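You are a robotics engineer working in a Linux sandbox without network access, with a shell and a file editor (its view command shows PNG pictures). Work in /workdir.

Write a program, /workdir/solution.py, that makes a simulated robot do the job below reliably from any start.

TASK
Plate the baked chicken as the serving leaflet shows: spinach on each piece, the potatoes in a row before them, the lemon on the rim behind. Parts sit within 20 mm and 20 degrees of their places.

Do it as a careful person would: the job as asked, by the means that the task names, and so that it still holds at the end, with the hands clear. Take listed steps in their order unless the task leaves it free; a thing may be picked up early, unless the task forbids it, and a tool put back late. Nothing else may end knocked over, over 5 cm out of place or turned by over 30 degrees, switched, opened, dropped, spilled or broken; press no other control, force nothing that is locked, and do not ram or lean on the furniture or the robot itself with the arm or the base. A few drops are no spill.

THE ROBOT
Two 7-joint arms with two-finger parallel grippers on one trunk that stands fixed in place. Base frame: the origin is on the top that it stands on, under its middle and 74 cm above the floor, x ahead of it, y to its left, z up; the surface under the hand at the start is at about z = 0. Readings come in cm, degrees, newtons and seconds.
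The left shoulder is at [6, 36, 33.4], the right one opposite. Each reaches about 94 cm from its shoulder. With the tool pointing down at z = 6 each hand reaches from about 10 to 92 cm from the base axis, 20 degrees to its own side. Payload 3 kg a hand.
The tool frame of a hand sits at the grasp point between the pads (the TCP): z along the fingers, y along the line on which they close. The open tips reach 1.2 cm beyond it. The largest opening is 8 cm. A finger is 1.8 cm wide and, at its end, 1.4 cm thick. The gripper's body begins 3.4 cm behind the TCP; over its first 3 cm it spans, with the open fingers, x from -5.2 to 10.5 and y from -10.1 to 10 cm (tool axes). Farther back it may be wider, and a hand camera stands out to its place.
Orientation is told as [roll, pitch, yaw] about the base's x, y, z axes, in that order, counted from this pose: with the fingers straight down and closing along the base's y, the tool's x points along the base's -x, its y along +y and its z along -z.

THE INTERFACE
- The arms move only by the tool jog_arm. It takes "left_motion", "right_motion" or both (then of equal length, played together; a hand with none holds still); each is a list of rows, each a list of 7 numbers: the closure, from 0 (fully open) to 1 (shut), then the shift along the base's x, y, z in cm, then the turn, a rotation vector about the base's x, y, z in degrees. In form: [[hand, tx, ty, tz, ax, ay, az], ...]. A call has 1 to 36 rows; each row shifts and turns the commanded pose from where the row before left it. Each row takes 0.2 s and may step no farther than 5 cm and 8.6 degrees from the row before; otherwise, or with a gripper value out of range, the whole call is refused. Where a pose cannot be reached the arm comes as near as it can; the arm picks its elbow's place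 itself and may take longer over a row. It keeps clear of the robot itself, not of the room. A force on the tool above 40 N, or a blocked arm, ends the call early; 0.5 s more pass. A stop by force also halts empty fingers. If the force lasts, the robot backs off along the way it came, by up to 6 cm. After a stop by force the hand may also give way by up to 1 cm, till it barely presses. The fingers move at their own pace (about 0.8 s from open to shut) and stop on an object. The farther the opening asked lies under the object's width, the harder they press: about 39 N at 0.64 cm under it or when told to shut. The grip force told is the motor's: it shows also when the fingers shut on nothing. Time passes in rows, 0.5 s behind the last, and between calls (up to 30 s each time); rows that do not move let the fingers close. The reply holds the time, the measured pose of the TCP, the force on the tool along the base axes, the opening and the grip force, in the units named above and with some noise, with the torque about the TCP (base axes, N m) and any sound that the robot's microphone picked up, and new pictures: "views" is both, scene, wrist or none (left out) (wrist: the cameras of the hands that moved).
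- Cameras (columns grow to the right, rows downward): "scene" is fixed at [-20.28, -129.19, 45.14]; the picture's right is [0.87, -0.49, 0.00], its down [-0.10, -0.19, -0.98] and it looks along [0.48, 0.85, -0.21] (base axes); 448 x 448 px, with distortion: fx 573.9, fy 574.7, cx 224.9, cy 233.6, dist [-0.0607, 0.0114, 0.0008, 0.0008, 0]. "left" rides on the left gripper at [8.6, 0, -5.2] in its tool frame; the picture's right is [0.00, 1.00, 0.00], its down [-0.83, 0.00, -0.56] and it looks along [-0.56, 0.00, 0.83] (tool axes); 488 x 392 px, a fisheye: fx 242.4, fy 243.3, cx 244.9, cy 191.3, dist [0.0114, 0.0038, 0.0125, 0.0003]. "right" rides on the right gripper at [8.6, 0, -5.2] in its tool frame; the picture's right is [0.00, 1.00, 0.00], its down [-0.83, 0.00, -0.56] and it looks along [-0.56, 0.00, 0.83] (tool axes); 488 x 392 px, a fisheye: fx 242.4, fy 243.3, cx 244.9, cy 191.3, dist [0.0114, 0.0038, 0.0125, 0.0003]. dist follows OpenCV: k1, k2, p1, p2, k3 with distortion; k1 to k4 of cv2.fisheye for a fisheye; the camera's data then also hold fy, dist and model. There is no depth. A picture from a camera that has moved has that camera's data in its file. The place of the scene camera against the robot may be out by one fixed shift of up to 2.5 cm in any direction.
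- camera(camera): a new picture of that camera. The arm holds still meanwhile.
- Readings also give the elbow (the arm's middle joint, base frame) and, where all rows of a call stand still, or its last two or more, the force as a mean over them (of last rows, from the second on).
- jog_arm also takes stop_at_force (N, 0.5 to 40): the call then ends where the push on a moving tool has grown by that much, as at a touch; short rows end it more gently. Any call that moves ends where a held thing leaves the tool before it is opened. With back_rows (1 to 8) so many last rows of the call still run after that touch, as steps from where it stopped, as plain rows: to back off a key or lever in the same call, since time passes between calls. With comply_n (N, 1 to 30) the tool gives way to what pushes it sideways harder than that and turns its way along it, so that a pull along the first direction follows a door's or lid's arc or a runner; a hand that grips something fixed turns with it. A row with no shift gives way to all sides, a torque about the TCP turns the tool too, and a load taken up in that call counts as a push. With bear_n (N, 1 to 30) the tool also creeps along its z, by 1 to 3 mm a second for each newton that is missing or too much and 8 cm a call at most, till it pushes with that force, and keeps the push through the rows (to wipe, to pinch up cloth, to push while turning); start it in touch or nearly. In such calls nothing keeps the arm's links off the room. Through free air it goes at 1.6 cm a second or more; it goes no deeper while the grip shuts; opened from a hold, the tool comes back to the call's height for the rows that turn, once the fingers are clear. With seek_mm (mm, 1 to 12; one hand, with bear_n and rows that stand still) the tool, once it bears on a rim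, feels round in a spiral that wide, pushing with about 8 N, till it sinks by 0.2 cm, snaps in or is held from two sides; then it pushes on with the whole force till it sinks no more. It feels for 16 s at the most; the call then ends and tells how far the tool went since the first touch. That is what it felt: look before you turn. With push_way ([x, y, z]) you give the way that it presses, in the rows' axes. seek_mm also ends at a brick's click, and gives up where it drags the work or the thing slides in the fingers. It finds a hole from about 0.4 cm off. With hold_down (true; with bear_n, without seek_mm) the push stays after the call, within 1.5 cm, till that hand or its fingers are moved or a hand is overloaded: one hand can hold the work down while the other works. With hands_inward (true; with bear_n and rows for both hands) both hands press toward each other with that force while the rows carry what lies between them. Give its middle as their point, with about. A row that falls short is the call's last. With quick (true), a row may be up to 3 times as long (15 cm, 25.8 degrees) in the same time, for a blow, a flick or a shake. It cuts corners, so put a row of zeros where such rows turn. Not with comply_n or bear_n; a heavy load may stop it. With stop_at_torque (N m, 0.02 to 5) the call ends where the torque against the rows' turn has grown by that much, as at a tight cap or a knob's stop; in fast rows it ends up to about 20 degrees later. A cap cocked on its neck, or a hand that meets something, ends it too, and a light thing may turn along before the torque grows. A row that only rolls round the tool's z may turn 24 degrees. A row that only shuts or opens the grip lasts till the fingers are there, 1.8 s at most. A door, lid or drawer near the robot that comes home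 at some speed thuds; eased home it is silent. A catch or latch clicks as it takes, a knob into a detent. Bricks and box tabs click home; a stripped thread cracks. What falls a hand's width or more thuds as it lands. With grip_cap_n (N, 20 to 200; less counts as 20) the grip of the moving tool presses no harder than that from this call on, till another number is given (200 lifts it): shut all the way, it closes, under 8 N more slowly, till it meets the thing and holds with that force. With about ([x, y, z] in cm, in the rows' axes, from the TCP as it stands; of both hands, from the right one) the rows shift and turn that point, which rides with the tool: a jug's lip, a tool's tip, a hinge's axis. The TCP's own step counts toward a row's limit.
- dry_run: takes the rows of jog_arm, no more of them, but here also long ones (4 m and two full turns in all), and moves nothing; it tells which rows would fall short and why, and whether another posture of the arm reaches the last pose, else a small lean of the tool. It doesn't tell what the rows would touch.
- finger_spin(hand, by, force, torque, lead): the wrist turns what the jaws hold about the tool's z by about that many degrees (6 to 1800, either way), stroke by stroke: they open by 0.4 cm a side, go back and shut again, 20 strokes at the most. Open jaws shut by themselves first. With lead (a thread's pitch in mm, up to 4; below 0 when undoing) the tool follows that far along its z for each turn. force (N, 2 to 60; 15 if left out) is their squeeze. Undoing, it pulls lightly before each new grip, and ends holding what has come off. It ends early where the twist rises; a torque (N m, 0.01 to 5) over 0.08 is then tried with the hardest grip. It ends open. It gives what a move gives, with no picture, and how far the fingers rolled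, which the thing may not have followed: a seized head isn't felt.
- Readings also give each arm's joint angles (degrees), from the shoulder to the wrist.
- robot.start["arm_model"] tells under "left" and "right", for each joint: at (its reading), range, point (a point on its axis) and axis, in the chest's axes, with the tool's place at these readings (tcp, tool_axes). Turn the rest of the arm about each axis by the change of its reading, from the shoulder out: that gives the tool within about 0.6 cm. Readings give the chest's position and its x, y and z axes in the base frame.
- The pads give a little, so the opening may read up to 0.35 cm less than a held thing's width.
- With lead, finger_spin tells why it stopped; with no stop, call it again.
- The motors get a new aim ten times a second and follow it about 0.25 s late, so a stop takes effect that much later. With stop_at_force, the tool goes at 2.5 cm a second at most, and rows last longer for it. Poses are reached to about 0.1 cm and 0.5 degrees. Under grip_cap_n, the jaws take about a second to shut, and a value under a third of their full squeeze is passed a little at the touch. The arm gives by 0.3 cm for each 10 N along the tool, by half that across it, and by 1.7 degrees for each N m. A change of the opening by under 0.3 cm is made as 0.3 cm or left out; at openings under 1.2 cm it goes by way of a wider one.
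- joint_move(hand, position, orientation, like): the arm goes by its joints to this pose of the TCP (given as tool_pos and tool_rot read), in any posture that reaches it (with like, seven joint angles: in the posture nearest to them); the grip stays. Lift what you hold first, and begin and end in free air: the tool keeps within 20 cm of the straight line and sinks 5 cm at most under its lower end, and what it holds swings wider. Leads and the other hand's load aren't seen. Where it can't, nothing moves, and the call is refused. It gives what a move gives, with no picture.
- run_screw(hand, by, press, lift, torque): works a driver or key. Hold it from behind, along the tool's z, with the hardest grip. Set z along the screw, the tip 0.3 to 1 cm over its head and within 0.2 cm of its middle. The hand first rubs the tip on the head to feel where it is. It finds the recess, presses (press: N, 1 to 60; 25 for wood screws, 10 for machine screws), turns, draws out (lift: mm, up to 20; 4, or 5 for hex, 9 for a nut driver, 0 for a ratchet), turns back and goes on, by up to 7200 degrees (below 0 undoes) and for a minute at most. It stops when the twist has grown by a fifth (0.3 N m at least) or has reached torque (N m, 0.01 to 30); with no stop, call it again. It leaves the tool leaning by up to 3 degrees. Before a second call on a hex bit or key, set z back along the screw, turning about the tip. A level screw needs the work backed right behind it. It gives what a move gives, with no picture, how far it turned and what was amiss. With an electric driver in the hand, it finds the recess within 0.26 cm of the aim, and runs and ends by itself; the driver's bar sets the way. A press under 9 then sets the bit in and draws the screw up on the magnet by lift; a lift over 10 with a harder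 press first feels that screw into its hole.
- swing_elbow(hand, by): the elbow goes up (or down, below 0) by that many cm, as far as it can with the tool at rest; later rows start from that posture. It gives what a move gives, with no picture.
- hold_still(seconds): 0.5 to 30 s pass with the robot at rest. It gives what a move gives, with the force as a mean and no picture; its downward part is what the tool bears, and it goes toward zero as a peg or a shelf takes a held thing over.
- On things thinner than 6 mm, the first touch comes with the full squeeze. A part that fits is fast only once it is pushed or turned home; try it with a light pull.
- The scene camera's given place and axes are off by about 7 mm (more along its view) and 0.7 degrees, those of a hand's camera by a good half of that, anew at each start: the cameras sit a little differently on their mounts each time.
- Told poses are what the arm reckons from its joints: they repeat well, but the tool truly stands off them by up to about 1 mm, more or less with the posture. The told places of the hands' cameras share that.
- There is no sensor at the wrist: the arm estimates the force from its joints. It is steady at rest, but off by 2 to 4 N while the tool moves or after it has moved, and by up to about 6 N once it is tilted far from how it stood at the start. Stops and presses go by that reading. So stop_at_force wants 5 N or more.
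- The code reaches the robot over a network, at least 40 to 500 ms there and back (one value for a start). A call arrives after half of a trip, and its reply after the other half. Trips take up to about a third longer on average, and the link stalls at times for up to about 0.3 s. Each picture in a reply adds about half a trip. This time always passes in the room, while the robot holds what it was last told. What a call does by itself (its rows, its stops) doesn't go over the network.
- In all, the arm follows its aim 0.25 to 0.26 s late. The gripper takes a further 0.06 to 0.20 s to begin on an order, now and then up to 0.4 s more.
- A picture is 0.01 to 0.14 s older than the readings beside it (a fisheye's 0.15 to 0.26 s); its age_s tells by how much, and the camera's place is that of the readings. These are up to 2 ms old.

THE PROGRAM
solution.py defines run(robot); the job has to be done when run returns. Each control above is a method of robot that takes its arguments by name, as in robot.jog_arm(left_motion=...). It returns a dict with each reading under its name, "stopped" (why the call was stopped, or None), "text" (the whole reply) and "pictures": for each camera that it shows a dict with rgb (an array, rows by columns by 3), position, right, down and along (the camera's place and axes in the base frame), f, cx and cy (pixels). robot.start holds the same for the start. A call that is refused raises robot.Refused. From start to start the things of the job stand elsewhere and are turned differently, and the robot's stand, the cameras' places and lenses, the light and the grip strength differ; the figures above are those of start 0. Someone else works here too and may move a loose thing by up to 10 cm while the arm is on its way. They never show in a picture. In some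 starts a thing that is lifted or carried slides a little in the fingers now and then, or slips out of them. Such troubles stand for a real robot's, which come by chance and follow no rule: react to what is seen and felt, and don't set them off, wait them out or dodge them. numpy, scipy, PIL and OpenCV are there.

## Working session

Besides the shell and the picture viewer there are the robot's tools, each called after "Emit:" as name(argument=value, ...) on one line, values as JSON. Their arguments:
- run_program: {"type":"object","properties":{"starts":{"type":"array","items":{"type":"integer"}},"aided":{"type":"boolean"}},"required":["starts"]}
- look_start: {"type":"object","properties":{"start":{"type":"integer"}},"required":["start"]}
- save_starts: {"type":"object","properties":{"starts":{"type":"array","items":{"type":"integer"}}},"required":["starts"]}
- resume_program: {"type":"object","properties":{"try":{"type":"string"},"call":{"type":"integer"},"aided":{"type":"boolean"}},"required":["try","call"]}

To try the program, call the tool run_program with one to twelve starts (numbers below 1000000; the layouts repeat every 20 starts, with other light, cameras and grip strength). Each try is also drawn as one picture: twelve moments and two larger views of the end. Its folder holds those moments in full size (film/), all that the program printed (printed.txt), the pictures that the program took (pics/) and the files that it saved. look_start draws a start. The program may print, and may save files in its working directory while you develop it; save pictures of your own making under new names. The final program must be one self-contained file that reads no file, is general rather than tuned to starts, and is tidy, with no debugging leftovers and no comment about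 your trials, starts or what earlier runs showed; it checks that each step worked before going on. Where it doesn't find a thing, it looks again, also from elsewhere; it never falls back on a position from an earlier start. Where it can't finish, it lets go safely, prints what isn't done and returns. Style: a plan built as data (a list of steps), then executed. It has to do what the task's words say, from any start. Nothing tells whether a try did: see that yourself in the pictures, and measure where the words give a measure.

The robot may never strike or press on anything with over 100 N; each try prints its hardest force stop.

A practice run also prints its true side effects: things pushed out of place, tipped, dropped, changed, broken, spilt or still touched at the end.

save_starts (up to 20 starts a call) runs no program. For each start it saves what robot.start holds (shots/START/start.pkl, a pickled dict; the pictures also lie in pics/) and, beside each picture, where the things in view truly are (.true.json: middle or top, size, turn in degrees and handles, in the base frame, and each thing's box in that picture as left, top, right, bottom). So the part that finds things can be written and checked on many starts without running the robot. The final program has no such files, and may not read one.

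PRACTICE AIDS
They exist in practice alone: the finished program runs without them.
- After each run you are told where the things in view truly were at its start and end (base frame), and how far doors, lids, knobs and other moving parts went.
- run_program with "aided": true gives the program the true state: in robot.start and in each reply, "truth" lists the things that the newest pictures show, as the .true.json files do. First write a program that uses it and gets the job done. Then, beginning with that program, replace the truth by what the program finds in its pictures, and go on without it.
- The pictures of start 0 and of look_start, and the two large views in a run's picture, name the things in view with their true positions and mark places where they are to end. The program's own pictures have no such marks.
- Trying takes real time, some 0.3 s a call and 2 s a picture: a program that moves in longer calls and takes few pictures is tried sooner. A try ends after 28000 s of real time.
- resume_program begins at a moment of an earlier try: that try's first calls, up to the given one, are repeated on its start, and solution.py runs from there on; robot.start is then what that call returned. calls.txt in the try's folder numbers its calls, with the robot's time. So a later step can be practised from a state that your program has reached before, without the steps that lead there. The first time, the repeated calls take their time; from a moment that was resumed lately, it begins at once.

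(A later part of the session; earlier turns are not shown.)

Emit:
run_program(starts=[40,41,42,43,44,45,46,47,48,49], aided=true)

```text
start 40: the program ran to its end; ended at 370 s after 233 calls; force stops 2, the hardest at 52 N; side effects: none; picture: runs/022_start40/film.png
truly, at the start (base frame, cm): flowered serving plate middle [36.0, 2.1, 1.1], turned -96.0 degrees; baked chicken piece middle [32.3, 35.7, 1.7], turned -7.0 degrees; creamed spinach clump middle [44.6, 33.6, 1.3], turned 95.0 degrees; baked chicken piece middle [32.3, 27.3, 1.7], turned 7.0 degrees; creamed spinach clump middle [47.8, 24.5, 1.3], turned -159.0 degrees; roast potato middle [29.3, -20.7, 1.7], turned -87.0 degrees; roast potato middle [32.2, -27.5, 1.7], turned -47.0 degrees; roast potato middle [35.4, -19.9, 1.7], turned -41.0 degrees; lemon wedge middle [40.2, -30.4, 1.3], turned -169.0 degrees; serving leaflet middle [62.9, 3.4, 13.3], turned -91.0 degrees; small foil-lined pan middle [37.3, 31.5, 1.8], turned -90.0 degrees; steel tray middle [36.4, -23.8, 0.6], turned -87.0 degrees
truly, at the end (base frame, cm): flowered serving plate middle [36.0, 2.1, 1.1], turned -96.0 degrees; baked chicken piece middle [38.3, -1.6, 2.0], turned -6.0 degrees; creamed spinach clump middle [38.5, -1.7, 4.2], turned 84.0 degrees; baked chicken piece middle [38.9, 5.2, 2.0], turned -7.0 degrees; creamed spinach clump middle [38.7, 5.2, 4.1], turned -140.0 degrees; roast potato middle [31.5, -1.2, 1.9], turned -95.0 degrees; roast potato middle [32.3, 6.4, 1.9], turned -96.0 degrees; roast potato middle [31.1, 2.5, 1.9], turned -7.0 degrees; lemon wedge middle [46.1, 1.2, 2.9], turned -97.0 degrees
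c 2.7,-3.4/0 c 2.6,3.4/-1 s 2.9,-3.5/0 s 2.4,3.4/1 p -4.1,3.9/0 p -4.1,-3.8/1 p -4.9,-0.1/-1 l 10.1,0.2/-1 | pics 51 cpu 9 {'stop': 8, 'jump': 4, 'lost': 1}
Not done: nothing

start 41: the program ran to its end; ended at 419 s after 273 calls; force stops 0; side effects: none; picture: runs/022_start41/film.png
truly, at the start (base frame, cm): flowered serving plate middle [36.2, -7.7, 1.1], turned -83.0 degrees; baked chicken piece middle [32.3, 25.7, 1.7], turned -7.0 degrees; creamed spinach clump middle [47.3, 29.4, 1.3], turned -31.0 degrees; baked chicken piece middle [32.9, 15.0, 1.7], turned 178.0 degrees; creamed spinach clump middle [46.0, 19.9, 1.3], turned -62.0 degrees; roast potato middle [30.3, -29.5, 1.7], turned -90.0 degrees; roast potato middle [32.8, -36.5, 1.7], turned -50.0 degrees; roast potato middle [37.3, -30.0, 1.7], turned -10.0 degrees; lemon wedge middle [44.9, -27.8, 1.3], turned -49.0 degrees; serving leaflet middle [62.3, -7.0, 13.3], turned -90.0 degrees; steel tray middle [37.3, -33.0, 0.6], turned -90.0 degrees; small foil-lined pan middle [37.3, 21.5, 1.8], turned -90.0 degrees
truly, at the end (base frame, cm): flowered serving plate middle [36.5, -7.7, 1.1], turned -81.0 degrees; baked chicken piece middle [39.5, -10.5, 2.0], turned 13.0 degrees; creamed spinach clump middle [38.5, -3.9, 4.2], turned -35.0 degrees; baked chicken piece middle [38.6, -4.0, 2.0], turned 9.0 degrees; creamed spinach clump middle [39.4, -10.5, 4.1], turned -77.0 degrees; roast potato middle [32.4, -4.9, 1.9], turned 100.0 degrees; roast potato middle [33.2, -12.0, 1.9], turned -80.0 degrees; roast potato middle [31.3, -8.6, 1.9], turned 3.0 degrees; lemon wedge middle [46.3, -6.3, 2.9], turned -84.0 degrees
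c 2.5,-3.2/4 c 2.7,3.3/0 s 2.4,-3.2/4 s 2.6,3.4/1 p -3.6,3.4/1 p -3.9,-3.7/1 p -5.3,-0.1/-6 l 9.9,-0.2/-3 | pics 58 cpu 14 {'stop': 8, 'jump': 4, 'lost': 2}
Not done: nothing

start 42: the program ran to its end; ended at 407 s after 222 calls; force stops 0; side effects: pl potato1 broken; picture: runs/022_start42/film.png
truly, at the start (base frame, cm): flowered serving plate middle [30.5, 1.8, 1.1], turned -89.0 degrees; baked chicken piece middle [27.3, 35.7, 1.7], turned -7.0 degrees; creamed spinach clump middle [36.6, 39.3, 1.3], turned -50.0 degrees; baked chicken piece middle [27.3, 27.3, 1.7], turned 7.0 degrees; creamed spinach clump middle [40.0, 24.3, 1.3], turned 106.0 degrees; roast potato middle [24.3, -21.7, 1.7], turned -84.0 degrees; roast potato middle [26.3, -30.1, 1.7], turned -144.0 degrees; roast potato middle [31.0, -20.6, 1.7], turned 169.0 degrees; lemon wedge middle [40.7, -20.1, 1.3], turned 112.0 degrees; serving leaflet middle [57.3, 3.0, 13.3], turned -90.0 degrees; steel tray middle [31.7, -24.4, 0.6], turned -84.0 degrees; small foil-lined pan middle [32.3, 31.5, 1.8], turned -90.0 degrees
truly, at the end (base frame, cm): flowered serving plate middle [30.5, 1.8, 1.1], turned -89.0 degrees; baked chicken piece middle [33.3, -1.5, 2.0], turned 2.0 degrees; creamed spinach clump middle [33.3, -1.3, 4.2], turned -44.0 degrees; baked chicken piece middle [33.0, 5.3, 2.0], turned 0.0 degrees; creamed spinach clump middle [33.0, 5.2, 4.2], turned 91.0 degrees; roast potato middle [26.7, -1.8, 1.9], turned 92.0 degrees; roast potato middle [26.8, 5.4, 1.9], turned 92.0 degrees; roast potato middle [25.4, 1.6, 1.9], turned -178.0 degrees; lemon wedge middle [40.8, 2.1, 2.9], turned -89.0 degrees
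c 2.7,-3.3/1 c 2.6,3.5/-1 s 2.7,-3.1/0 s 2.6,3.4/0 p -3.6,3.7/1 p -3.9,-3.5/1 p -5.1,-0.1/1 l 10.3,0.1/0 | pics 48 cpu 5 {'stop': 6, 'jump': 4}
Not done: nothing

start 43: the program ran to its end; ended at 442 s after 223 calls; force stops 0; side effects: none; picture: runs/022_start43/film.png
truly, at the start (base frame, cm): flowered serving plate middle [28.0, -6.6, 1.1], turned -85.0 degrees; baked chicken piece middle [25.6, 26.6, 1.7], turned 24.0 degrees; creamed spinach clump middle [36.8, 25.3, 1.3], turned -113.0 degrees; baked chicken piece middle [27.3, 17.3, 1.7], turned 7.0 degrees; creamed spinach clump middle [41.3, 15.1, 1.3], turned -102.0 degrees; roast potato middle [23.5, -34.6, 1.7], turned -72.0 degrees; roast potato middle [28.1, -40.5, 1.7], turned -32.0 degrees; roast potato middle [28.6, -33.4, 1.7], turned 99.0 degrees; lemon wedge middle [38.2, -29.5, 1.3], turned -54.0 degrees; steel tray middle [31.3, -35.7, 0.6], turned -72.0 degrees; serving leaflet middle [57.9, -7.6, 13.3], turned -91.0 degrees; small foil-lined pan middle [32.3, 21.5, 1.8], turned -90.0 degrees
truly, at the end (base frame, cm): flowered serving plate middle [28.0, -6.6, 1.1], turned -85.0 degrees; baked chicken piece middle [31.0, -9.7, 2.0], turned 5.0 degrees; creamed spinach clump middle [30.8, -9.6, 4.2], turned -134.0 degrees; baked chicken piece middle [30.4, -3.0, 2.0], turned 4.0 degrees; creamed spinach clump middle [30.3, -3.0, 4.2], turned -85.0 degrees; roast potato middle [23.0, -7.1, 1.9], turned 6.0 degrees; roast potato middle [23.9, -3.3, 1.9], turned -175.0 degrees; roast potato middle [24.6, -10.4, 1.9], turned 98.0 degrees; lemon wedge middle [38.2, -5.7, 2.9], turned -85.0 degrees
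c 2.7,-3.3/0 c 2.7,3.4/-1 s 2.5,-3.2/-4 s 2.6,3.4/0 p -3.8,3.6/0 p -3.7,-3.5/3 p -5.0,-0.1/1 l 10.2,0.0/0 | pics 50 cpu 7 {'stop': 2, 'jump': 1}
Not done: nothing

start 44: the program ran to its end; ended at 354 s after 217 calls; force stops 0; side effects: none; picture: runs/022_start44/film.png
truly, at the start (base frame, cm): flowered serving plate middle [31.5, -2.3, 1.1], turned -91.0 degrees; baked chicken piece middle [27.0, 30.5, 1.7], turned -7.0 degrees; creamed spinach clump middle [42.1, 30.8, 1.3], turned -41.0 degrees; baked chicken piece middle [27.0, 22.1, 1.7], turned 7.0 degrees; creamed spinach clump middle [42.1, 19.8, 1.3], turned 7.0 degrees; roast potato middle [22.7, -28.6, 1.7], turned -79.0 degrees; roast potato middle [28.3, -34.9, 1.7], turned -28.0 degrees; roast potato middle [30.1, -27.2, 1.7], turned 12.0 degrees; lemon wedge middle [37.3, -23.1, 1.3], turned 9.0 degrees; serving leaflet middle [57.8, -3.0, 13.3], turned -90.0 degrees; small foil-lined pan middle [32.0, 26.3, 1.8], turned -90.0 degrees; steel tray middle [31.2, -30.0, 0.6], turned -68.0 degrees
truly, at the end (base frame, cm): flowered serving plate middle [31.5, -2.3, 1.1], turned -91.0 degrees; baked chicken piece middle [34.1, -5.8, 2.0], turned -1.0 degrees; creamed spinach clump middle [33.9, -5.7, 4.2], turned -46.0 degrees; baked chicken piece middle [34.2, 1.1, 2.0], turned -1.0 degrees; creamed spinach clump middle [34.2, 1.2, 4.2], turned 0.0 degrees; roast potato middle [27.7, 1.5, 1.9], turned 91.0 degrees; roast potato middle [27.8, -5.9, 1.9], turned 180.0 degrees; roast potato middle [26.6, -2.1, 1.9], turned -1.0 degrees; lemon wedge middle [41.7, -2.4, 2.9], turned -91.0 degrees
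c 2.7,-3.5/0 c 2.6,3.4/0 s 2.5,-3.4/0 s 2.6,3.5/1 p -3.9,3.7/2 p -3.6,-3.7/1 p -4.9,0.1/0 l 10.2,0.1/0 | pics 50 cpu 10 {'stop': 4, 'jump': 3, 'no': 2}
Not done: nothing

start 45: the program ran to its end; ended at 350 s after 215 calls; force stops 0; side effects: pl potato0 broken; picture: runs/022_start45/film.png
truly, at the start (base frame, cm): flowered serving plate middle [28.2, -2.4, 1.1], turned -92.0 degrees; baked chicken piece middle [27.3, 30.7, 1.7], turned -7.0 degrees; creamed spinach clump middle [35.4, 33.9, 1.3], turned 0.0 degrees; baked chicken piece middle [29.1, 22.1, 1.7], turned -143.0 degrees; creamed spinach clump middle [40.8, 22.8, 1.3], turned -106.0 degrees; roast potato middle [24.7, -26.4, 1.7], turned -86.0 degrees; roast potato middle [27.7, -33.2, 1.7], turned -46.0 degrees; roast potato middle [31.8, -26.4, 1.7], turned -6.0 degrees; lemon wedge middle [41.0, -33.7, 1.3], turned 94.0 degrees; serving leaflet middle [58.2, -2.2, 13.3], turned -90.0 degrees; small foil-lined pan middle [32.3, 26.5, 1.8], turned -90.0 degrees; steel tray middle [32.0, -29.4, 0.6], turned -86.0 degrees
truly, at the end (base frame, cm): flowered serving plate middle [28.2, -2.4, 1.1], turned -92.0 degrees; baked chicken piece middle [30.8, -5.9, 2.0], turned -2.0 degrees; creamed spinach clump middle [30.5, -5.8, 4.2], turned -4.0 degrees; baked chicken piece middle [30.9, 1.0, 2.0], turned -2.0 degrees; creamed spinach clump middle [30.6, 0.9, 4.2], turned -93.0 degrees; roast potato middle [24.7, 1.2, 1.9], turned 89.0 degrees; roast potato middle [24.3, -5.9, 1.9], turned 88.0 degrees; roast potato middle [23.3, -2.2, 1.9], turned -3.0 degrees; lemon wedge middle [38.5, -2.7, 2.9], turned -92.0 degrees
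c 2.7,-3.4/0 c 2.6,3.5/0 s 2.4,-3.3/-2 s 2.3,3.4/-1 p -3.6,3.5/1 p -3.8,-3.6/0 p -4.9,0.0/-1 l 10.3,0.1/0 | pics 48 cpu 5 {'stop': 3, 'jump': 1}
Not done: nothing

start 46: the program ran to its end; ended at 374 s after 208 calls; force stops 0; side effects: none; picture: runs/022_start46/film.png
truly, at the start (base frame, cm): flowered serving plate middle [30.4, -1.9, 1.1], turned -94.0 degrees; baked chicken piece middle [27.3, 30.7, 1.7], turned -7.0 degrees; creamed spinach clump middle [38.4, 27.7, 1.3], turned -139.0 degrees; baked chicken piece middle [27.3, 22.3, 1.7], turned 7.0 degrees; creamed spinach clump middle [38.3, 19.7, 1.3], turned -41.0 degrees; roast potato middle [26.5, -23.2, 1.7], turned -177.0 degrees; roast potato middle [28.1, -31.3, 1.7], turned -48.0 degrees; roast potato middle [33.3, -22.8, 1.7], turned 118.0 degrees; lemon wedge middle [40.9, -31.5, 1.3], turned 39.0 degrees; serving leaflet middle [58.3, -3.4, 13.3], turned -90.0 degrees; steel tray middle [32.5, -27.7, 0.6], turned -88.0 degrees; small foil-lined pan middle [32.3, 26.5, 1.8], turned -90.0 degrees
truly, at the end (base frame, cm): flowered serving plate middle [30.4, -1.9, 1.1], turned -94.0 degrees; baked chicken piece middle [32.8, -5.5, 2.0], turned -4.0 degrees; creamed spinach clump middle [32.6, -5.3, 4.1], turned -139.0 degrees; baked chicken piece middle [33.1, 1.3, 2.0], turned -6.0 degrees; creamed spinach clump middle [33.2, 1.4, 4.1], turned -50.0 degrees; roast potato middle [26.6, -5.2, 1.9], turned -95.0 degrees; roast potato middle [26.9, 2.0, 1.9], turned 86.0 degrees; roast potato middle [25.3, -1.5, 1.9], turned 86.0 degrees; lemon wedge middle [40.7, -2.5, 2.9], turned -94.0 degrees
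c 2.6,-3.4/0 c 2.5,3.4/-2 s 2.4,-3.2/0 s 2.6,3.5/-1 p -3.8,3.6/0 p -3.6,-3.6/-1 p -5.1,0.0/0 l 10.3,0.1/0 | pics 48 cpu 4 {'stop': 1}
Not done: nothing

start 47: the program ran to its end; ended at 613 s after 401 calls; force stops 0; side effects: none; picture: runs/022_start47/film.png
truly, at the start (base frame, cm): flowered serving plate middle [32.8, -7.3, 1.1], turned -81.0 degrees; baked chicken piece middle [32.4, 24.8, 1.7], turned -7.0 degrees; creamed spinach clump middle [47.3, 26.9, 1.3], turned 30.0 degrees; baked chicken piece middle [32.3, 17.3, 1.7], turned 7.0 degrees; creamed spinach clump middle [44.8, 14.5, 1.3], turned 145.0 degrees; roast potato middle [29.3, -31.6, 1.7], turned -90.0 degrees; roast potato middle [31.9, -38.6, 1.7], turned -50.0 degrees; roast potato middle [36.3, -32.1, 1.7], turned -10.0 degrees; lemon wedge middle [45.0, -36.2, 1.3], turned -54.0 degrees; serving leaflet middle [63.2, -5.4, 13.3], turned -89.0 degrees; steel tray middle [36.3, -35.1, 0.6], turned -90.0 degrees; small foil-lined pan middle [37.3, 21.5, 1.8], turned -90.0 degrees
truly, at the end (base frame, cm): flowered serving plate middle [32.8, -7.3, 1.1], turned -81.0 degrees; baked chicken piece middle [36.1, -10.2, 2.0], turned 9.0 degrees; creamed spinach clump middle [36.0, -10.2, 4.2], turned 10.0 degrees; baked chicken piece middle [35.0, -3.5, 2.0], turned 8.0 degrees; creamed spinach clump middle [34.9, -3.6, 4.2], turned 143.0 degrees; roast potato middle [27.9, -8.1, 1.9], turned -81.0 degrees; roast potato middle [28.3, -4.1, 1.9], turned -82.0 degrees; roast potato middle [29.5, -11.7, 1.9], turned -80.0 degrees; lemon wedge middle [45.1, -36.2, 1.3], turned -53.0 degrees
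c 2.8,-3.4/0 c 2.8,3.4/-1 s 2.7,-3.4/1 s 2.7,3.3/-1 p -3.9,3.9/-1 p -3.9,-3.8/1 p -5.0,-0.0/0 | pics 95 cpu 9 {'stop': 22, 'jump': 5, 'lost': 1}
Not done: lemon

start 48: the program ran to its end; ended at 362 s after 221 calls; force stops 0; side effects: none; picture: runs/022_start48/film.png
truly, at the start (base frame, cm): flowered serving plate middle [34.2, -0.6, 1.1], turned -91.0 degrees; baked chicken piece middle [32.3, 30.7, 1.7], turned -7.0 degrees; creamed spinach clump middle [43.5, 30.5, 1.3], turned -90.0 degrees; baked chicken piece middle [32.3, 22.3, 1.7], turned 7.0 degrees; creamed spinach clump middle [47.9, 19.6, 1.3], turned 112.0 degrees; roast potato middle [30.5, -24.2, 1.7], turned -90.0 degrees; roast potato middle [31.2, -31.4, 1.7], turned 133.0 degrees; roast potato middle [36.3, -26.0, 1.7], turned 12.0 degrees; lemon wedge middle [41.3, -30.2, 1.3], turned 98.0 degrees; serving leaflet middle [63.1, -0.3, 13.3], turned -89.0 degrees; small foil-lined pan middle [37.3, 26.5, 1.8], turned -90.0 degrees; steel tray middle [37.5, -27.7, 0.6], turned -90.0 degrees
truly, at the end (base frame, cm): flowered serving plate middle [34.2, -0.6, 1.1], turned -91.0 degrees; baked chicken piece middle [36.7, -4.0, 2.0], turned -1.0 degrees; creamed spinach clump middle [36.6, -3.9, 4.1], turned -90.0 degrees; baked chicken piece middle [36.8, 2.8, 2.0], turned -2.0 degrees; creamed spinach clump middle [37.0, 2.8, 4.2], turned 133.0 degrees; roast potato middle [30.1, -4.3, 1.9], turned -90.0 degrees; roast potato middle [30.8, 3.0, 1.9], turned -90.0 degrees; roast potato middle [29.0, -0.6, 1.9], turned 90.0 degrees; lemon wedge middle [44.5, -0.9, 2.9], turned -91.0 degrees
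c 2.6,-3.4/0 c 2.5,3.4/-1 s 2.5,-3.3/1 s 2.7,3.4/-1 p -3.5,3.5/1 p -4.0,-3.8/1 p -5.2,-0.1/1 l 10.3,-0.1/0 | pics 48 cpu 8 {'stop': 5, 'jump': 4}
Not done: nothing

start 49: the program ran to its end; ended at 395 s after 257 calls; force stops 0; side effects: none; picture: runs/022_start49/film.png
truly, at the start (base frame, cm): flowered serving plate middle [30.8, -8.5, 1.1], turned -88.0 degrees; baked chicken piece middle [27.3, 25.7, 1.7], turned -7.0 degrees; creamed spinach clump middle [35.8, 28.2, 1.3], turned 146.0 degrees; baked chicken piece middle [27.3, 17.3, 1.7], turned 7.0 degrees; creamed spinach clump middle [37.9, 16.2, 1.3], turned 97.0 degrees; roast potato middle [24.7, -29.2, 1.7], turned -91.0 degrees; roast potato middle [27.1, -36.2, 1.7], turned -51.0 degrees; roast potato middle [30.4, -27.8, 1.7], turned -31.0 degrees; lemon wedge middle [40.3, -27.8, 1.3], turned -80.0 degrees; steel tray middle [31.6, -32.8, 0.6], turned -91.0 degrees; serving leaflet middle [57.8, -6.8, 13.3], turned -90.0 degrees; small foil-lined pan middle [32.3, 21.5, 1.8], turned -90.0 degrees
truly, at the end (base frame, cm): flowered serving plate middle [30.8, -8.5, 1.1], turned -88.0 degrees; baked chicken piece middle [33.5, -11.8, 2.0], turned 4.0 degrees; creamed spinach clump middle [33.5, -11.8, 4.2], turned 137.0 degrees; baked chicken piece middle [33.3, -4.9, 2.0], turned 1.0 degrees; creamed spinach clump middle [33.1, -4.9, 4.2], turned 89.0 degrees; roast potato middle [26.8, -4.8, 1.9], turned 91.0 degrees; roast potato middle [25.9, -8.7, 1.9], turned 3.0 degrees; roast potato middle [27.1, -12.2, 1.9], turned -91.0 degrees; lemon wedge middle [41.2, -8.1, 2.9], turned -88.0 degrees
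c 2.6,-3.4/2 c 2.6,3.5/-1 s 2.6,-3.4/0 s 2.4,3.5/-3 p -3.9,3.8/-1 p -3.8,-3.6/-3 p -4.9,-0.0/1 l 10.4,0.0/0 | pics 56 cpu 5 {'stop': 6, 'jump': 1, 'lost': 2}
Not done: nothing
```

```bash
cd /workdir; ls runs | tail -12; for s in 42 45 40; do echo "== $s"; grep -v '^  \[' runs/022_start$s/log.txt | cut -c1-150; done
```

```text
021_start28
021_start38
022_start40
022_start41
022_start42
022_start43
022_start44
022_start45
022_start46
022_start47
022_start48
022_start49
== 42
right chicken left pinch  [27.3 35.7  2.9  0.  20.  -7. ] [33.3 -1.6  3.1  0.  20.   1. ] 6.0
stop stopped in row 3 (left hand): the held thing left the tool; the comman [27.3 35.6  2.8  0.1 19.9 -7.4]
jump 4.35 4.20/27.6
pinch 4.35 4.20/27.1
put 4.20/27.5
left chicken left pinch  [27.3 27.3  2.6  0.  20.   7. ] [33.1  5.3  3.1  0.  20.   1. ] 6.0
pinch 4.35 4.49/4.3
put 4.49/4.3
right spinach left pinch  [ 36.6  39.3   2.    0.    0.  -95. ] [ 33.3  -1.5   5.2   0.    0.  -89. ] 5.0
pinch 3.33 3.38/3.0
put 3.38/3.1
left spinach left pinch  [ 40.   24.3   2.3   0.    0.  -74. ] [ 33.1   5.3   2.5   0.    0.  -89. ] 5.0
pinch 3.33 3.42/4.1
stop stopped in row 3 (left hand): the force on the tool changed by as much [ 33.1   5.2   5.1   0.3  -0.1 -88.9]
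put 3.43/5.2
left potato right pinch  [ 26.3 -30.1   2.7   0.   36.  -54. ] [ 26.3   5.6   3.2   0.   36.  181. ] 4.6
stop stopped in row 3 (right hand): the held thing left the tool; the comma [ 26.3 -30.2   2.8   0.1  36.  -54. ]
jump 2.97 2.56/18.6
pinch 2.97 2.96/0.1
pinch 2.82 2.87/1.4
pinch 2.67 2.76/2.7
put 2.76/3.6
right potato right pinch  [ 24.3 -21.7   2.7   0.   20.    6. ] [ 26.5  -2.2   3.2   0.   20.  181. ] 4.6
stop stopped in row 3 (right hand): the held thing left the tool; the comma [ 24.3 -21.7   2.7   0.1  20.3   5.8]
jump 2.97 2.59/19.5
pinch 2.97 2.95/0.0
pinch 2.82 2.76/4.4
put 2.76/4.8
middle potato right pinch  [ 31.  -20.6   2.7   0.   10.   79. ] [25.2  1.7  3.2  0.  10.  91. ] 4.6
stop stopped in row 3 (right hand): the held thing left the tool; the comma [ 30.9 -20.6   2.8  -0.1   9.8  79. ]
jump 2.97 2.56/18.7
pinch 2.97 2.92/0.4
pinch 2.82 2.86/1.5
pinch 2.67 2.77/3.9
put 2.77/3.4
lemon right cage slide [ 40.5 -20.2   2.8  -0.    0.  -68. ] [ 38.5 -20.3   2.8  -0.    0.  -68. ] 3.8
lemon right pinch  [ 39.1 -20.5   1.6  -0.    0.  -68. ] [40.8  2.   3.2 -6.4  0.  91. ] 3.3
stop stopped in row 8 (right hand): the force on the tool changed by as muc [ 39.1 -20.5   1.7   0.2   0.1 -68.1]
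pinch 2.20 2.32/3.2
put 2.32/3.0
== 45
right chicken left pinch  [27.3 30.7  2.9  0.  20.  -7. ] [30.8 -5.9  3.1  0.  20.  -2. ] 6.0
pinch 4.35 4.41/6.3
put 4.41/6.0
left chicken left pinch  [29.1 22.1  2.6  0.  20.  37. ] [  31.     1.     2.8    0.    20.  -182. ] 6.0
pinch 4.35 4.41/7.1
stop stopped in row 7 (left hand): the force on the tool changed by as much [  31.     0.9    3.     0.    20.1 -182. ]
put 4.41/6.5
right spinach left pinch  [ 35.4  33.9   2.3   0.   10.  -90. ] [ 30.8  -5.9   5.4   0.   10.  -92. ] 5.0
pinch 3.33 3.38/4.5
put 3.38/4.3
left spinach left pinch  [40.8 22.8  2.   0.   0.  -1. ] [30.9  1.   5.2  0.   0.  13. ] 5.0
pinch 3.33 3.38/3.6
put 3.38/2.5
left potato right pinch  [ 24.7 -26.4   2.7   0.   28.    4. ] [ 24.2   1.6   3.2   0.   28.  178. ] 4.6
stop stopped in row 2 (right hand): the held thing left the tool; the comma [ 24.7 -26.3   2.7  -0.4  28.5   3.8]
jump 2.97 2.55/21.9
pinch 2.97 2.93/0.0
pinch 2.82 2.85/0.9
pinch 2.67 2.74/3.3
put 2.74/4.1
right potato right pinch  [ 27.7 -33.2   2.7   0.   28.   44. ] [ 24.   -6.2   3.2   0.   28.  178. ] 4.6
pinch 2.97 3.04/4.2
put 3.04/4.0
middle potato right pinch  [ 31.8 -26.4   2.7   0.   10.   84. ] [22.9 -2.2  3.2  0.  10.  88. ] 4.6
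pinch 2.97 3.04/4.4
put 3.04/4.1
lemon right cage slide [ 40.8 -33.7   2.8  -0.    0.  -86. ] [ 38.9 -33.3   2.8  -0.    0.  -46. ] 3.8
lemon right pinch  [ 39.2 -33.5   1.6  -0.    0.  -61. ] [38.5 -2.8  3.2 -6.4  0.  88. ] 3.8
stop stopped in row 8 (right hand): the force on the tool changed by as muc [ 39.2 -33.5   1.6   0.    0.2 -60.9]
pinch 2.20 2.28/5.2
put 2.28/4.5
== 40
right chicken left pinch  [32.3 35.7  2.9  0.  10.  -7. ] [38.3 -1.6  3.1  0.  10.  -6. ] 6.0
stop stopped in row 3 (left hand): the held thing left the tool; the comman [32.3 35.7  2.9 -0.3 10.1 -7. ]
jump 4.35 4.21/23.0
pinch 4.35 4.21/23.5
put 4.21/23.2
left chicken left pinch  [32.3 27.3  2.6  0.  10.   7. ] [39.   5.2  3.1  0.  10.  -6. ] 6.0
stop stopped in row 3 (left hand): the held thing left the tool; the comman [32.4 27.3  2.6 -0.1  9.9  7.2]
jump 4.35 4.24/24.1
pinch 4.35 4.21/24.0
put 4.21/23.9
right spinach left pinch  [44.6 33.6  2.   0.   0.   5. ] [38.3 -1.6  5.2  0.   0.  -6. ] 5.0
pinch 3.33 3.43/4.4
put 3.43/4.1
left spinach left press slide [47.8 24.5  3.3  0.   0.  -9. ] [46.2 25.8  3.3  0.   0.  -9. ] 0.0
stop stopped in row 7 (left hand): the force on the tool changed by as much [47.8 24.4  3.4  0.3  0.2 -9. ]
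press z -0.03 [-2.7, 0.6, 4.5]
left spinach left pinch  [ 46.   26.1   2.    0.    0.  -39. ] [ 38.5   5.3   5.2   0.    0.  -21. ] 5.0
pinch 3.33 3.43/4.1
put 3.43/5.0
left potato right pinch  [ 32.2 -27.5   2.7   0.   10.   43. ] [32.3  6.4  2.9  0.  10.  -6. ] 4.6
stop stopped in row 3 (right hand): the held thing left the tool; the comma [ 32.3 -27.5   2.7   0.1   9.9  43.1]
jump 2.97 2.57/16.3
pinch 2.97 2.96/0.1
pinch 2.82 2.73/4.3
put 2.73/4.0
right potato right pinch  [ 29.3 -20.7   2.7   0.   10.    3. ] [31.5 -1.4  2.9  0.  10.  -6. ] 4.6
pinch 2.97 3.04/3.7
put 3.04/3.1
middle potato right pinch  [ 35.4 -19.9   2.5   0.   10.   49. ] [30.7  2.7  3.2  0.  10.  84. ] 4.6
pinch 2.97 3.07/3.4
put 3.07/3.3
lemon right pinch  [ 40.2 -30.4   1.6  -0.    0.   11. ] [46.2  1.   3.2 -6.4  0.  84. ] 3.8
stop stopped in row 1 (right hand): the force on the tool passed its limit  [ 40.2 -30.2   1.7  -0.1  -0.1  10.9]
jump 2.20 2.78/0.0
pinch 2.20 2.18/0.1
pinch 2.05 2.16/2.6
stop stopped in row 4 (right hand): the held thing left the tool; the comma [ 40.2 -30.3   3.4   0.1   0.   11. ]
lost 2.03 0.1
lemon right pinch  [ 40.1 -30.    1.6  -0.    0.   10. ] [46.2  1.   3.2 -6.4  0.  84. ] 3.8
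stop stopped in row 9 (right hand): the force on the tool changed by as muc [ 40.  -29.9   1.7   0.1   0.1  10. ]
stop stopped in row 1 (right hand): the force on the tool passed its limit  [ 40.  -30.    1.6   0.3   0.1  10. ]
pinch 2.20 2.24/0.3
pinch 2.05 2.13/2.9
put 2.13/2.6
```

```bash
cd /workdir; for s in 47; do echo "== $s"; grep -v '^  \[' runs/022_start$s/log.txt | cut -c1-170 | sed -n '14,70p'; done; for s in 41 49; do echo "== $s"; grep -v '^  \[' runs/022_start$s/log.txt | cut -c1-150 | tail -22; done
```

```text
== 47
put 3.16/19.2
left potato right pinch  [ 31.9 -38.6   2.7   0.   20.   40. ] [ 28.1  -4.1   3.2   0.   20.  189. ] 4.6
stop stopped in row 3 (right hand): the held thing left the tool; the comma [ 31.9 -38.6   2.7   0.3  20.2  40.4]
jump 2.97 3.02/2.5
pinch 2.97 3.08/3.7
stop stopped in row 3 (right hand): the held thing left the tool; the comma [ 31.9 -31.4   6.6   0.1  20.2  40.3]
lost 2.94 0.0
left potato right pinch  [ 32.4 -37.3   2.7   0.   10.   42. ] [28.1 -4.1  2.9  0.  10.   9. ] 4.6
pinch 2.97 3.08/3.7
put 3.08/3.6
right potato right pinch  [ 36.3 -32.1   2.7   0.    0.   80. ] [ 29.4 -11.8   2.9   0.    0.    9. ] 4.6
stop stopped in row 3 (right hand): the held thing left the tool; the comma [ 36.3 -32.1   2.7   0.   -0.4  80.1]
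jump 2.97 3.05/2.5
pinch 2.97 3.05/2.9
put 3.08/3.7
middle potato right pinch slide [ 29.3 -31.6   2.7   0.   20.   -0. ] [ 31.  -32.6   2.7   0.   20.    0. ] 4.6
stop stopped in row 3 (right hand): the held thing left the tool; the comma [ 29.3 -31.6   2.7   0.   20.    0. ]
jump 2.97 3.05/3.3
pinch 2.97 3.08/3.3
middle potato right pinch  [ 31.1 -32.6   2.7   0.   28.   90. ] [27.6 -8.1  3.2  0.  28.  99. ] 4.6
stop stopped in row 3 (right hand): the held thing left the tool; the comma [ 31.1 -32.6   2.7   0.1  28.   90. ]
jump 2.97 2.83/20.1
pinch 2.97 2.83/20.1
put 2.83/20.2
lemon right pinch  [ 45.  -36.2   1.6  -0.    0.  126. ] [42.9 -5.7  3.2 -6.4  0.  99. ] 3.8
stop stopped in row 4 (right hand): the force on the tool changed by as muc [ 4.500e+01 -3.620e+01  2.300e+00  0.000e+00 -1.000e-01  1.262e+02]
lemon right pinch  [ 45.  -36.2   1.6  -0.    0.  126. ] [42.9 -5.7  3.2 -6.4  0.  99. ] 3.8
stop stopped in row 5 (right hand): the force on the tool changed by as muc [ 45.  -36.2   2.3  -0.4   0.2 125.9]
lemon right pinch  [ 45.  -36.2   1.6  -0.    0.  126. ] [42.9 -5.7  3.2 -6.4  0.  99. ] 3.8
stop stopped in row 5 (right hand): the force on the tool changed by as muc [ 4.51e+01 -3.62e+01  2.30e+00  1.00e-01  0.00e+00  1.26e+02]
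lemon right pinch  [ 45.  -36.2   1.6  -0.    0.  126. ] [42.9 -5.7  3.2 -6.4  0.  99. ] 3.8
stop stopped in row 4 (right hand): the force on the tool changed by as muc [ 45.  -36.2   2.3  -0.4   0.2 126.1]
lemon right pinch  [ 45.  -36.2   1.6  -0.    0.  126. ] [42.9 -5.7  3.2 -6.4  0.  99. ] 3.8
stop stopped in row 4 (right hand): the force on the tool changed by as muc [ 45.  -36.2   2.3   0.4   0.2 126.1]
lemon right pinch  [ 45.  -36.2   1.6  -0.    0.  126. ] [42.9 -5.7  3.2 -6.4  0.  99. ] 3.8
stop stopped in row 4 (right hand): the force on the tool changed by as muc [ 4.500e+01 -3.620e+01  2.300e+00 -2.000e-01 -1.000e-01  1.263e+02]
lemon right pinch  [ 45.  -36.2   1.6  -0.    0.  126. ] [42.9 -5.7  3.2 -6.4  0.  99. ] 3.8
stop stopped in row 3 (right hand): the force on the tool changed by as muc [ 4.490e+01 -3.620e+01  2.300e+00  2.000e-01  1.000e-01  1.259e+02]
lemon right pinch  [ 45.  -36.2   1.6  -0.    0.  126. ] [42.9 -5.7  3.2 -6.4  0.  99. ] 3.8
stop stopped in row 5 (right hand): the force on the tool changed by as muc [ 45.  -36.2   2.3   0.    0.  125.9]
lemon right pinch  [ 45.  -36.2   1.6  -0.    0.  126. ] [42.9 -5.7  3.2 -6.4  0.  99. ] 3.8
stop stopped in row 5 (right hand): the force on the tool changed by as muc [ 4.50e+01 -3.62e+01  2.30e+00 -2.00e-01  1.00e-01  1.26e+02]
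lemon right pinch  [ 45.1 -36.2   1.6  -0.    0.  126. ] [42.9 -5.7  3.2 -6.4  0.  99. ] 3.8
stop stopped in row 4 (right hand): the force on the tool changed by as muc [ 45.1 -36.2   2.3   0.    0.  126. ]
lemon right pinch  [ 45.1 -36.2   1.6  -0.    0.  126. ] [42.9 -5.7  3.2 -6.4  0.  99. ] 3.8
stop stopped in row 3 (right hand): the force on the tool changed by as muc [ 45.1 -36.3   2.3  -0.4  -0.3 126.3]
lemon right pinch  [ 45.1 -36.2   1.6  -0.    0.  126. ] [42.9 -5.7  3.2 -6.4  0.  99. ] 3.8
stop stopped in row 5 (right hand): the force on the tool changed by as muc [ 45.1 -36.2   2.3  -0.4   0.  125.7]
lemon right pinch  [ 45.1 -36.2   1.6  -0.    0.  126. ] [42.9 -5.7  3.2 -6.4  0.  99. ] 3.8
stop stopped in row 4 (right hand): the force on the tool changed by as muc [ 4.51e+01 -3.63e+01  2.30e+00 -7.00e-01 -1.00e-01  1.26e+02]
lemon right pinch  [ 45.1 -36.2   1.6  -0.    0.  126. ] [42.9 -5.7  3.2 -6.4  0.  99. ] 3.8
stop stopped in row 4 (right hand): the force on the tool changed by as muc [ 45.1 -36.2   2.3  -0.5   0.3 125.8]
lemon right pinch  [ 45.1 -36.2   1.6  -0.    0.  126. ] [42.9 -5.7  3.2 -6.4  0.  99. ] 3.8
stop stopped in row 4 (right hand): the force on the tool changed by as muc [ 4.510e+01 -3.610e+01  2.300e+00 -1.000e-01  0.000e+00  1.258e+02]
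lemon right pinch  [ 45.1 -36.2   1.6  -0.    0.  127. ] [42.9 -5.7  3.2 -6.4  0.  99. ] 3.8
stop stopped in row 5 (right hand): the force on the tool changed by as muc [ 4.51e+01 -3.62e+01  2.30e+00  0.00e+00  1.00e-01  1.27e+02]
== 41
jump 2.97 2.62/23.8
pinch 2.97 2.97/0.0
pinch 2.82 2.86/2.8
put 2.86/3.8
right potato right pinch  [ 32.8 -36.5   2.7   0.   10.   40. ] [ 32.6 -12.1   2.9   0.   10.    7. ] 4.6
pinch 2.97 3.05/3.8
put 3.05/3.9
middle potato right pinch  [ 37.3 -30.    2.7   0.    0.   80. ] [30.9 -8.3  2.9  0.   0.  97. ] 4.6
pinch 2.97 3.05/4.2
put 3.05/4.0
lemon right cage slide [ 45.1 -27.6   2.8   0.    0.  -49. ] [ 44.1 -29.4   2.8   0.    0.  -49. ] 3.8
lemon right pinch  [ 43.8 -29.1   1.6  -0.    0.  127. ] [46.4 -6.4  3.5 -6.4  0.  97. ] 3.8
stop stopped in row 8 (right hand): the force on the tool changed by as muc [ 43.8 -29.    1.7  -0.2   0.  126.9]
pinch 2.20 2.32/3.7
stop stopped in row 8 (right hand): the held thing left the tool; the comma [ 45.7 -11.5   4.9  -5.    0.  103.9]
lost 2.21 0.1
lemon right pinch  [ 45.2 -13.6   3.2  -4.    0.  108. ] [46.4 -6.4  3.5 -6.4  0.  97. ] 3.8
stop stopped in row 6 (right hand): the force on the tool changed by as muc [ 4.520e+01 -1.370e+01  3.400e+00 -4.300e+00 -1.000e-01  1.081e+02]
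stop stopped in row 3 (right hand): the held thing left the tool; the comma [ 45.1 -13.7   3.3  -3.9  -0.3 107.7]
jump 2.20 2.05/33.3
pinch 2.20 2.05/33.2
put 2.05/32.9
== 49
put 3.08/3.3
middle potato right pinch  [ 27.1 -36.2   2.7   0.   28.   39. ] [25.5 -8.7  3.2  0.  28.  92. ] 4.6
pinch 2.97 3.08/2.4
put 3.08/2.8
lemon right cage slide [ 40.5 -27.8   2.8   0.    0.  -80. ] [ 38.7 -28.6   2.8   0.    0.  -40. ] 3.8
lemon right pinch  [ 38.3 -28.5   1.6  -0.    0.  132. ] [41.1 -8.1  3.2 -6.4  0.  92. ] 3.8
stop stopped in row 9 (right hand): the force on the tool changed by as muc [ 3.830e+01 -2.860e+01  1.600e+00  0.000e+00 -1.000e-01  1.319e+02]
pinch 2.20 2.34/2.5
stop stopped in row 3 (right hand): the held thing left the tool; the comma [ 3.680e+01 -2.400e+01  7.200e+00  1.000e-01  0.000e+00  1.318e+02]
lost 2.22 0.0
lemon right cage slide [ 38.2 -27.    2.8   0.    0.  -50. ] [ 37.2 -28.8   2.8   0.    0.  -50. ] 3.8
lemon right pinch  [ 36.9 -28.4   1.6  -0.    0.  126. ] [41.1 -8.1  3.2 -6.4  0.  92. ] 3.8
stop stopped in row 7 (right hand): the force on the tool changed by as muc [ 3.69e+01 -2.84e+01  1.60e+00  0.00e+00  1.00e-01  1.26e+02]
stop stopped in row 3 (right hand): the held thing left the tool; the comma [ 36.9 -28.4   1.6   0.    0.  125.6]
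jump 2.20 2.30/2.4
pinch 2.20 2.30/3.5
stop stopped in row 6 (right hand): the held thing left the tool; the comma [ 36.9 -28.4   4.5   0.    0.  125.6]
lost 2.18 0.0
lemon right pinch  [ 36.7 -28.5   1.6  -0.    0.  127. ] [41.1 -8.1  3.2 -6.4  0.  92. ] 3.8
stop stopped in row 8 (right hand): the force on the tool changed by as muc [ 3.67e+01 -2.84e+01  1.60e+00 -1.00e-01 -1.00e-01  1.27e+02]
pinch 2.20 2.34/2.9
put 2.30/2.2
```

```bash
cd /workdir; cat dev/exp_grip.py; for s in 40 41 42 43 44 45 46 47 48 49; do echo "== $s"; grep -v '^  \[' runs/022_start$s/log.txt | awk '/ (left|right) (pinch|cage|press)/{printf "\n%s: ", $0 ~ /chicken/?"C":($0~/spinach/?"S":($0~/potato/?"P":"L")); next} /^stop.*held/{printf "H%s ", $5; next} /^stop.*limit/{printf "LIM "; next} /^jump/{printf "J(%s) ", $3; next} /^pinch/{printf "%s ", $3} /^lost/{printf "LOST "}' | tr '\n' '|' | sed 's/L: |//g'; echo; done; grep -m3 -B1 -A3 "held thing" runs/022_start42/calls.txt | cut -c1-400
```

```text
def run(robot):
    job=Job(robot); job.begin(); job.look(SEARCH[2],36,'right'); job.look(SEARCH[1],33); job.look(SEARCH[0],33); H=job.hands
    rng=np.random.default_rng(1)
    def call(h,ws):
        rows=[]
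        for k,w in enumerate(ws):
            H.asked[h]=w; rows.append(H.row(h))
        H.readings=robot.jog_arm(**{h+'_motion':rows})
        return bool(H.readings['stopped'])
    for kind,ws in ((CHICKEN,(4.55,4.5,4.45,4.4,4.35)),(SPINACH,(3.5,3.45,3.4,3.35,3.3)),(POTATO,(3.1,3.05,3.0,2.95))):
      for f in sorted([f for f in job.scene.foods if f.kind is kind],key=lambda f:-f.xy[0])[:2]:
        h=hands_near(f.xy)[0]; c=[q for p in (0,10,20) for q in job.planner.holds(h,f,'pinch',p) if q[1]>.5]
        if not c: continue
        hold=c[0][2]; H.asked[h]=hold.opening; p=hold.pose(f)
        job.travel(h,withdrawn(p,6)); H.move(h,[p],1.5); o=[]
        for w in ws:
            o.append('| %.2f:'%w)
            for rep in range(3):
                H.move(h,[p+[*turned([0,rng.uniform(-.2,.2)],p[5]),0,0,0,rng.uniform(-4,4)]]); st=call(h,[w+.45]*2)|call(h,[w]*3)
                o.append('%.2f/%.1f%s'%(H.readings[h+'_opening'],H.readings[h+'_grip_force'],'S'*st))
                call(h,[hold.opening]*2)
        print(kind.name[0],hold.pitch,' '.join(o)); job.let_go(h,hold.opening)
== 40
|C: H3 J(4.21/23.0) 4.21/23.5 |C: H3 J(4.24/24.1) 4.21/24.0 |S: 3.43/4.4 |S: |S: 3.43/4.1 |P: H3 J(2.57/16.3) 2.96/0.1 2.73/4.3 |P: 3.04/3.7 |P: 3.07/3.4 |L: LIM J(2.78/0.0) 2.18/0.1 2.16/2.6 H4 LOST |L: LIM 2.24/0.3 2.13/2.9 
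== 41
|C: H3 J(4.08/28.9) 4.10/27.3 LOST |C: 4.29/6.1 |C: |C: H3 J(4.35/1.8) 4.46/4.9 |S: 3.48/4.2 |S: |S: 3.43/4.7 |P: H3 J(2.62/23.8) 2.97/0.0 2.86/2.8 |P: 3.05/3.8 |P: 3.05/4.2 |L: 2.32/3.7 H8 LOST |L: H3 J(2.05/33.3) 2.05/33.2 
== 42
|C: H3 J(4.20/27.6) 4.20/27.1 |C: 4.49/4.3 |S: 3.38/3.0 |S: 3.42/4.1 |P: H3 J(2.56/18.6) 2.96/0.1 2.87/1.4 2.76/2.7 |P: H3 J(2.59/19.5) 2.95/0.0 2.76/4.4 |P: H3 J(2.56/18.7) 2.92/0.4 2.86/1.5 2.77/3.9 |L: 2.32/3.2 
== 43
|C: 4.45/4.8 |C: 4.45/3.6 |S: 3.46/3.7 |S: 3.38/2.1 |P: H3 J(2.83/18.4) 2.83/18.6 |P: 3.10/3.1 |P: 3.10/2.4 |P: 3.10/2.2 |L: 2.32/2.6 
== 44
|C: 4.42/5.2 |C: 4.45/4.6 |S: 3.38/2.5 |S: 3.38/2.5 |S: 3.38/3.3 |P: H3 J(2.78/21.5) 2.73/20.8 |P: 3.07/3.1 |P: H3 J(2.73/19.4) 2.73/19.5 |L: H3 J(2.21/1.5) 2.29/3.6 
== 45
|C: 4.41/6.3 |C: 4.41/7.1 |S: 3.38/4.5 |S: 3.38/3.6 |P: H2 J(2.55/21.9) 2.93/0.0 2.85/0.9 2.74/3.3 |P: 3.04/4.2 |P: 3.04/4.4 |L: 2.28/5.2 
== 46
|C: 4.48/4.3 |C: 4.51/3.1 |S: 3.39/2.6 |S: 3.46/3.5 |P: 3.08/2.1 |P: 3.08/2.0 |P: 3.08/1.9 |L: 2.31/2.7 
== 47
|C: 4.46/5.0 |C: 4.51/3.5 |S: 3.46/3.9 |S: H3 J(3.16/19.3) 3.16/19.6 |P: H3 J(3.02/2.5) 3.08/3.7 H3 LOST |P: 3.08/3.7 |P: H3 J(3.05/2.5) 3.05/2.9 |P: H3 J(3.05/3.3) 3.08/3.3 |P: H3 J(2.83/20.1) 2.83/20.1 |L: 
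== 48
|C: H3 J(4.05/29.3) 4.35/0.0 4.28/5.3 |C: H3 J(4.05/29.6) 4.39/1.3 4.28/4.4 |S: 3.43/5.1 |S: |S: 3.43/3.9 |P: H3 J(2.65/27.2) 2.99/1.3 2.89/3.7 |P: 3.06/2.8 |P: H3 J(2.55/24.3) 2.99/0.1 2.86/1.1 2.75/4.7 |L: 2.31/3.9 
== 49
|C: 4.49/4.3 |C: 4.52/3.4 |S: 3.39/2.5 |S: 3.47/4.0 |P: 3.08/2.4 |P: 3.08/3.1 |P: 3.08/2.4 |L: 2.34/2.5 H3 LOST |L: H3 J(2.30/2.4) 2.30/3.5 H6 LOST |L: 2.34/2.9 
```

```bash
cd /workdir; head -c 1500 runs/022_start42/calls.txt; echo; sed -n '22,50p' runs/022_start42/calls.txt | cut -c1-220
```

```text
1 3.4 s jog_arm
2 8.1 s jog_arm
3 12.6 s jog_arm
4 12.9 s camera
5 14.6 s jog_arm
6 14.9 s camera
7 16.8 s jog_arm
8 17.0 s camera
9 20.3 s jog_arm
10 20.6 s camera
11 23.9 s jog_arm
12 24.2 s camera
13 27.7 s jog_arm
14 27.9 s camera
15 30.8 s jog_arm
16 31.1 s camera
17 34.0 s jog_arm
18 34.2 s camera
19 37.1 s jog_arm
20 39.9 s jog_arm
21 40.2 s camera
22 42.7 s jog_arm
23 42.9 s camera
24 46.2 s jog_arm
25 46.5 s camera
26 49.6 s jog_arm
27 49.9 s camera
28 53.4 s jog_arm
29 53.7 s camera
30 56.6 s jog_arm
31 56.9 s camera
32 59.4 s jog_arm
33 59.6 s camera
34 60.1 s dry_run
35 61.7 s jog_arm
36 61.9 s camera
37 63.4 s jog_arm
38 66.2 s jog_arm
39 68.4 s jog_arm
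40 70.0 s jog_arm
41 71.7 s jog_arm
42 73.1 s jog_arm
43 75.0 s jog_arm
44 80.5 s jog_arm
45 80.8 s camera
46 82.1 s jog_arm
47 84.3 s jog_arm
48 85.8 s jog_arm
49 87.8 s jog_arm
50 89.2 s jog_arm
51 90.9 s jog_arm
52 91.2 s camera
53 93.9 s jog_arm
54 94.2 s camera
55 94.6 s dry_run
56 96.0 s jog_arm
57 96.2 s camera
58 97.5 s jog_arm
59 100.3 s jog_arm
60 102.5 s jog_arm
61 104.0 s jog_arm
62 106.1 s jog_arm
63 107.9 s jog_arm
64 111.4 s jog_arm
65 111.7 s camera
66 113.0 s jog_arm
67 115.4 s jog_arm
68 116.9 s jog_arm
69 118.9 s jog_arm
70 120.4 s jog_arm
71 122.2 s jog_arm
72 122.5 s camera
73 125.6 s jog_arm
74 125.8 s camera
75 126.7 s dry_run
76 130.7 s jog_arm
77 130.9 s camera
78 132.3 s jog_arm
79 135.0 s jog_arm
80 137.2 s jog_arm
81 138.7 s jog_arm
82 140.3 s jog_arm
83 142.9 s jog_arm
84 147.3 s jog_a
22 42.7 s jog_arm
23 42.9 s camera
24 46.2 s jog_arm
25 46.5 s camera
26 49.6 s jog_arm
27 49.9 s camera
28 53.4 s jog_arm
29 53.7 s camera
30 56.6 s jog_arm
31 56.9 s camera
32 59.4 s jog_arm
33 59.6 s camera
34 60.1 s dry_run
35 61.7 s jog_arm
36 61.9 s camera
37 63.4 s jog_arm
38 66.2 s jog_arm
39 68.4 s jog_arm
40 70.0 s jog_arm
41 71.7 s jog_arm
42 73.1 s jog_arm
43 75.0 s jog_arm
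44 80.5 s jog_arm
45 80.8 s camera
46 82.1 s jog_arm
47 84.3 s jog_arm
48 85.8 s jog_arm
49 87.8 s jog_arm
50 89.2 s jog_arm
```

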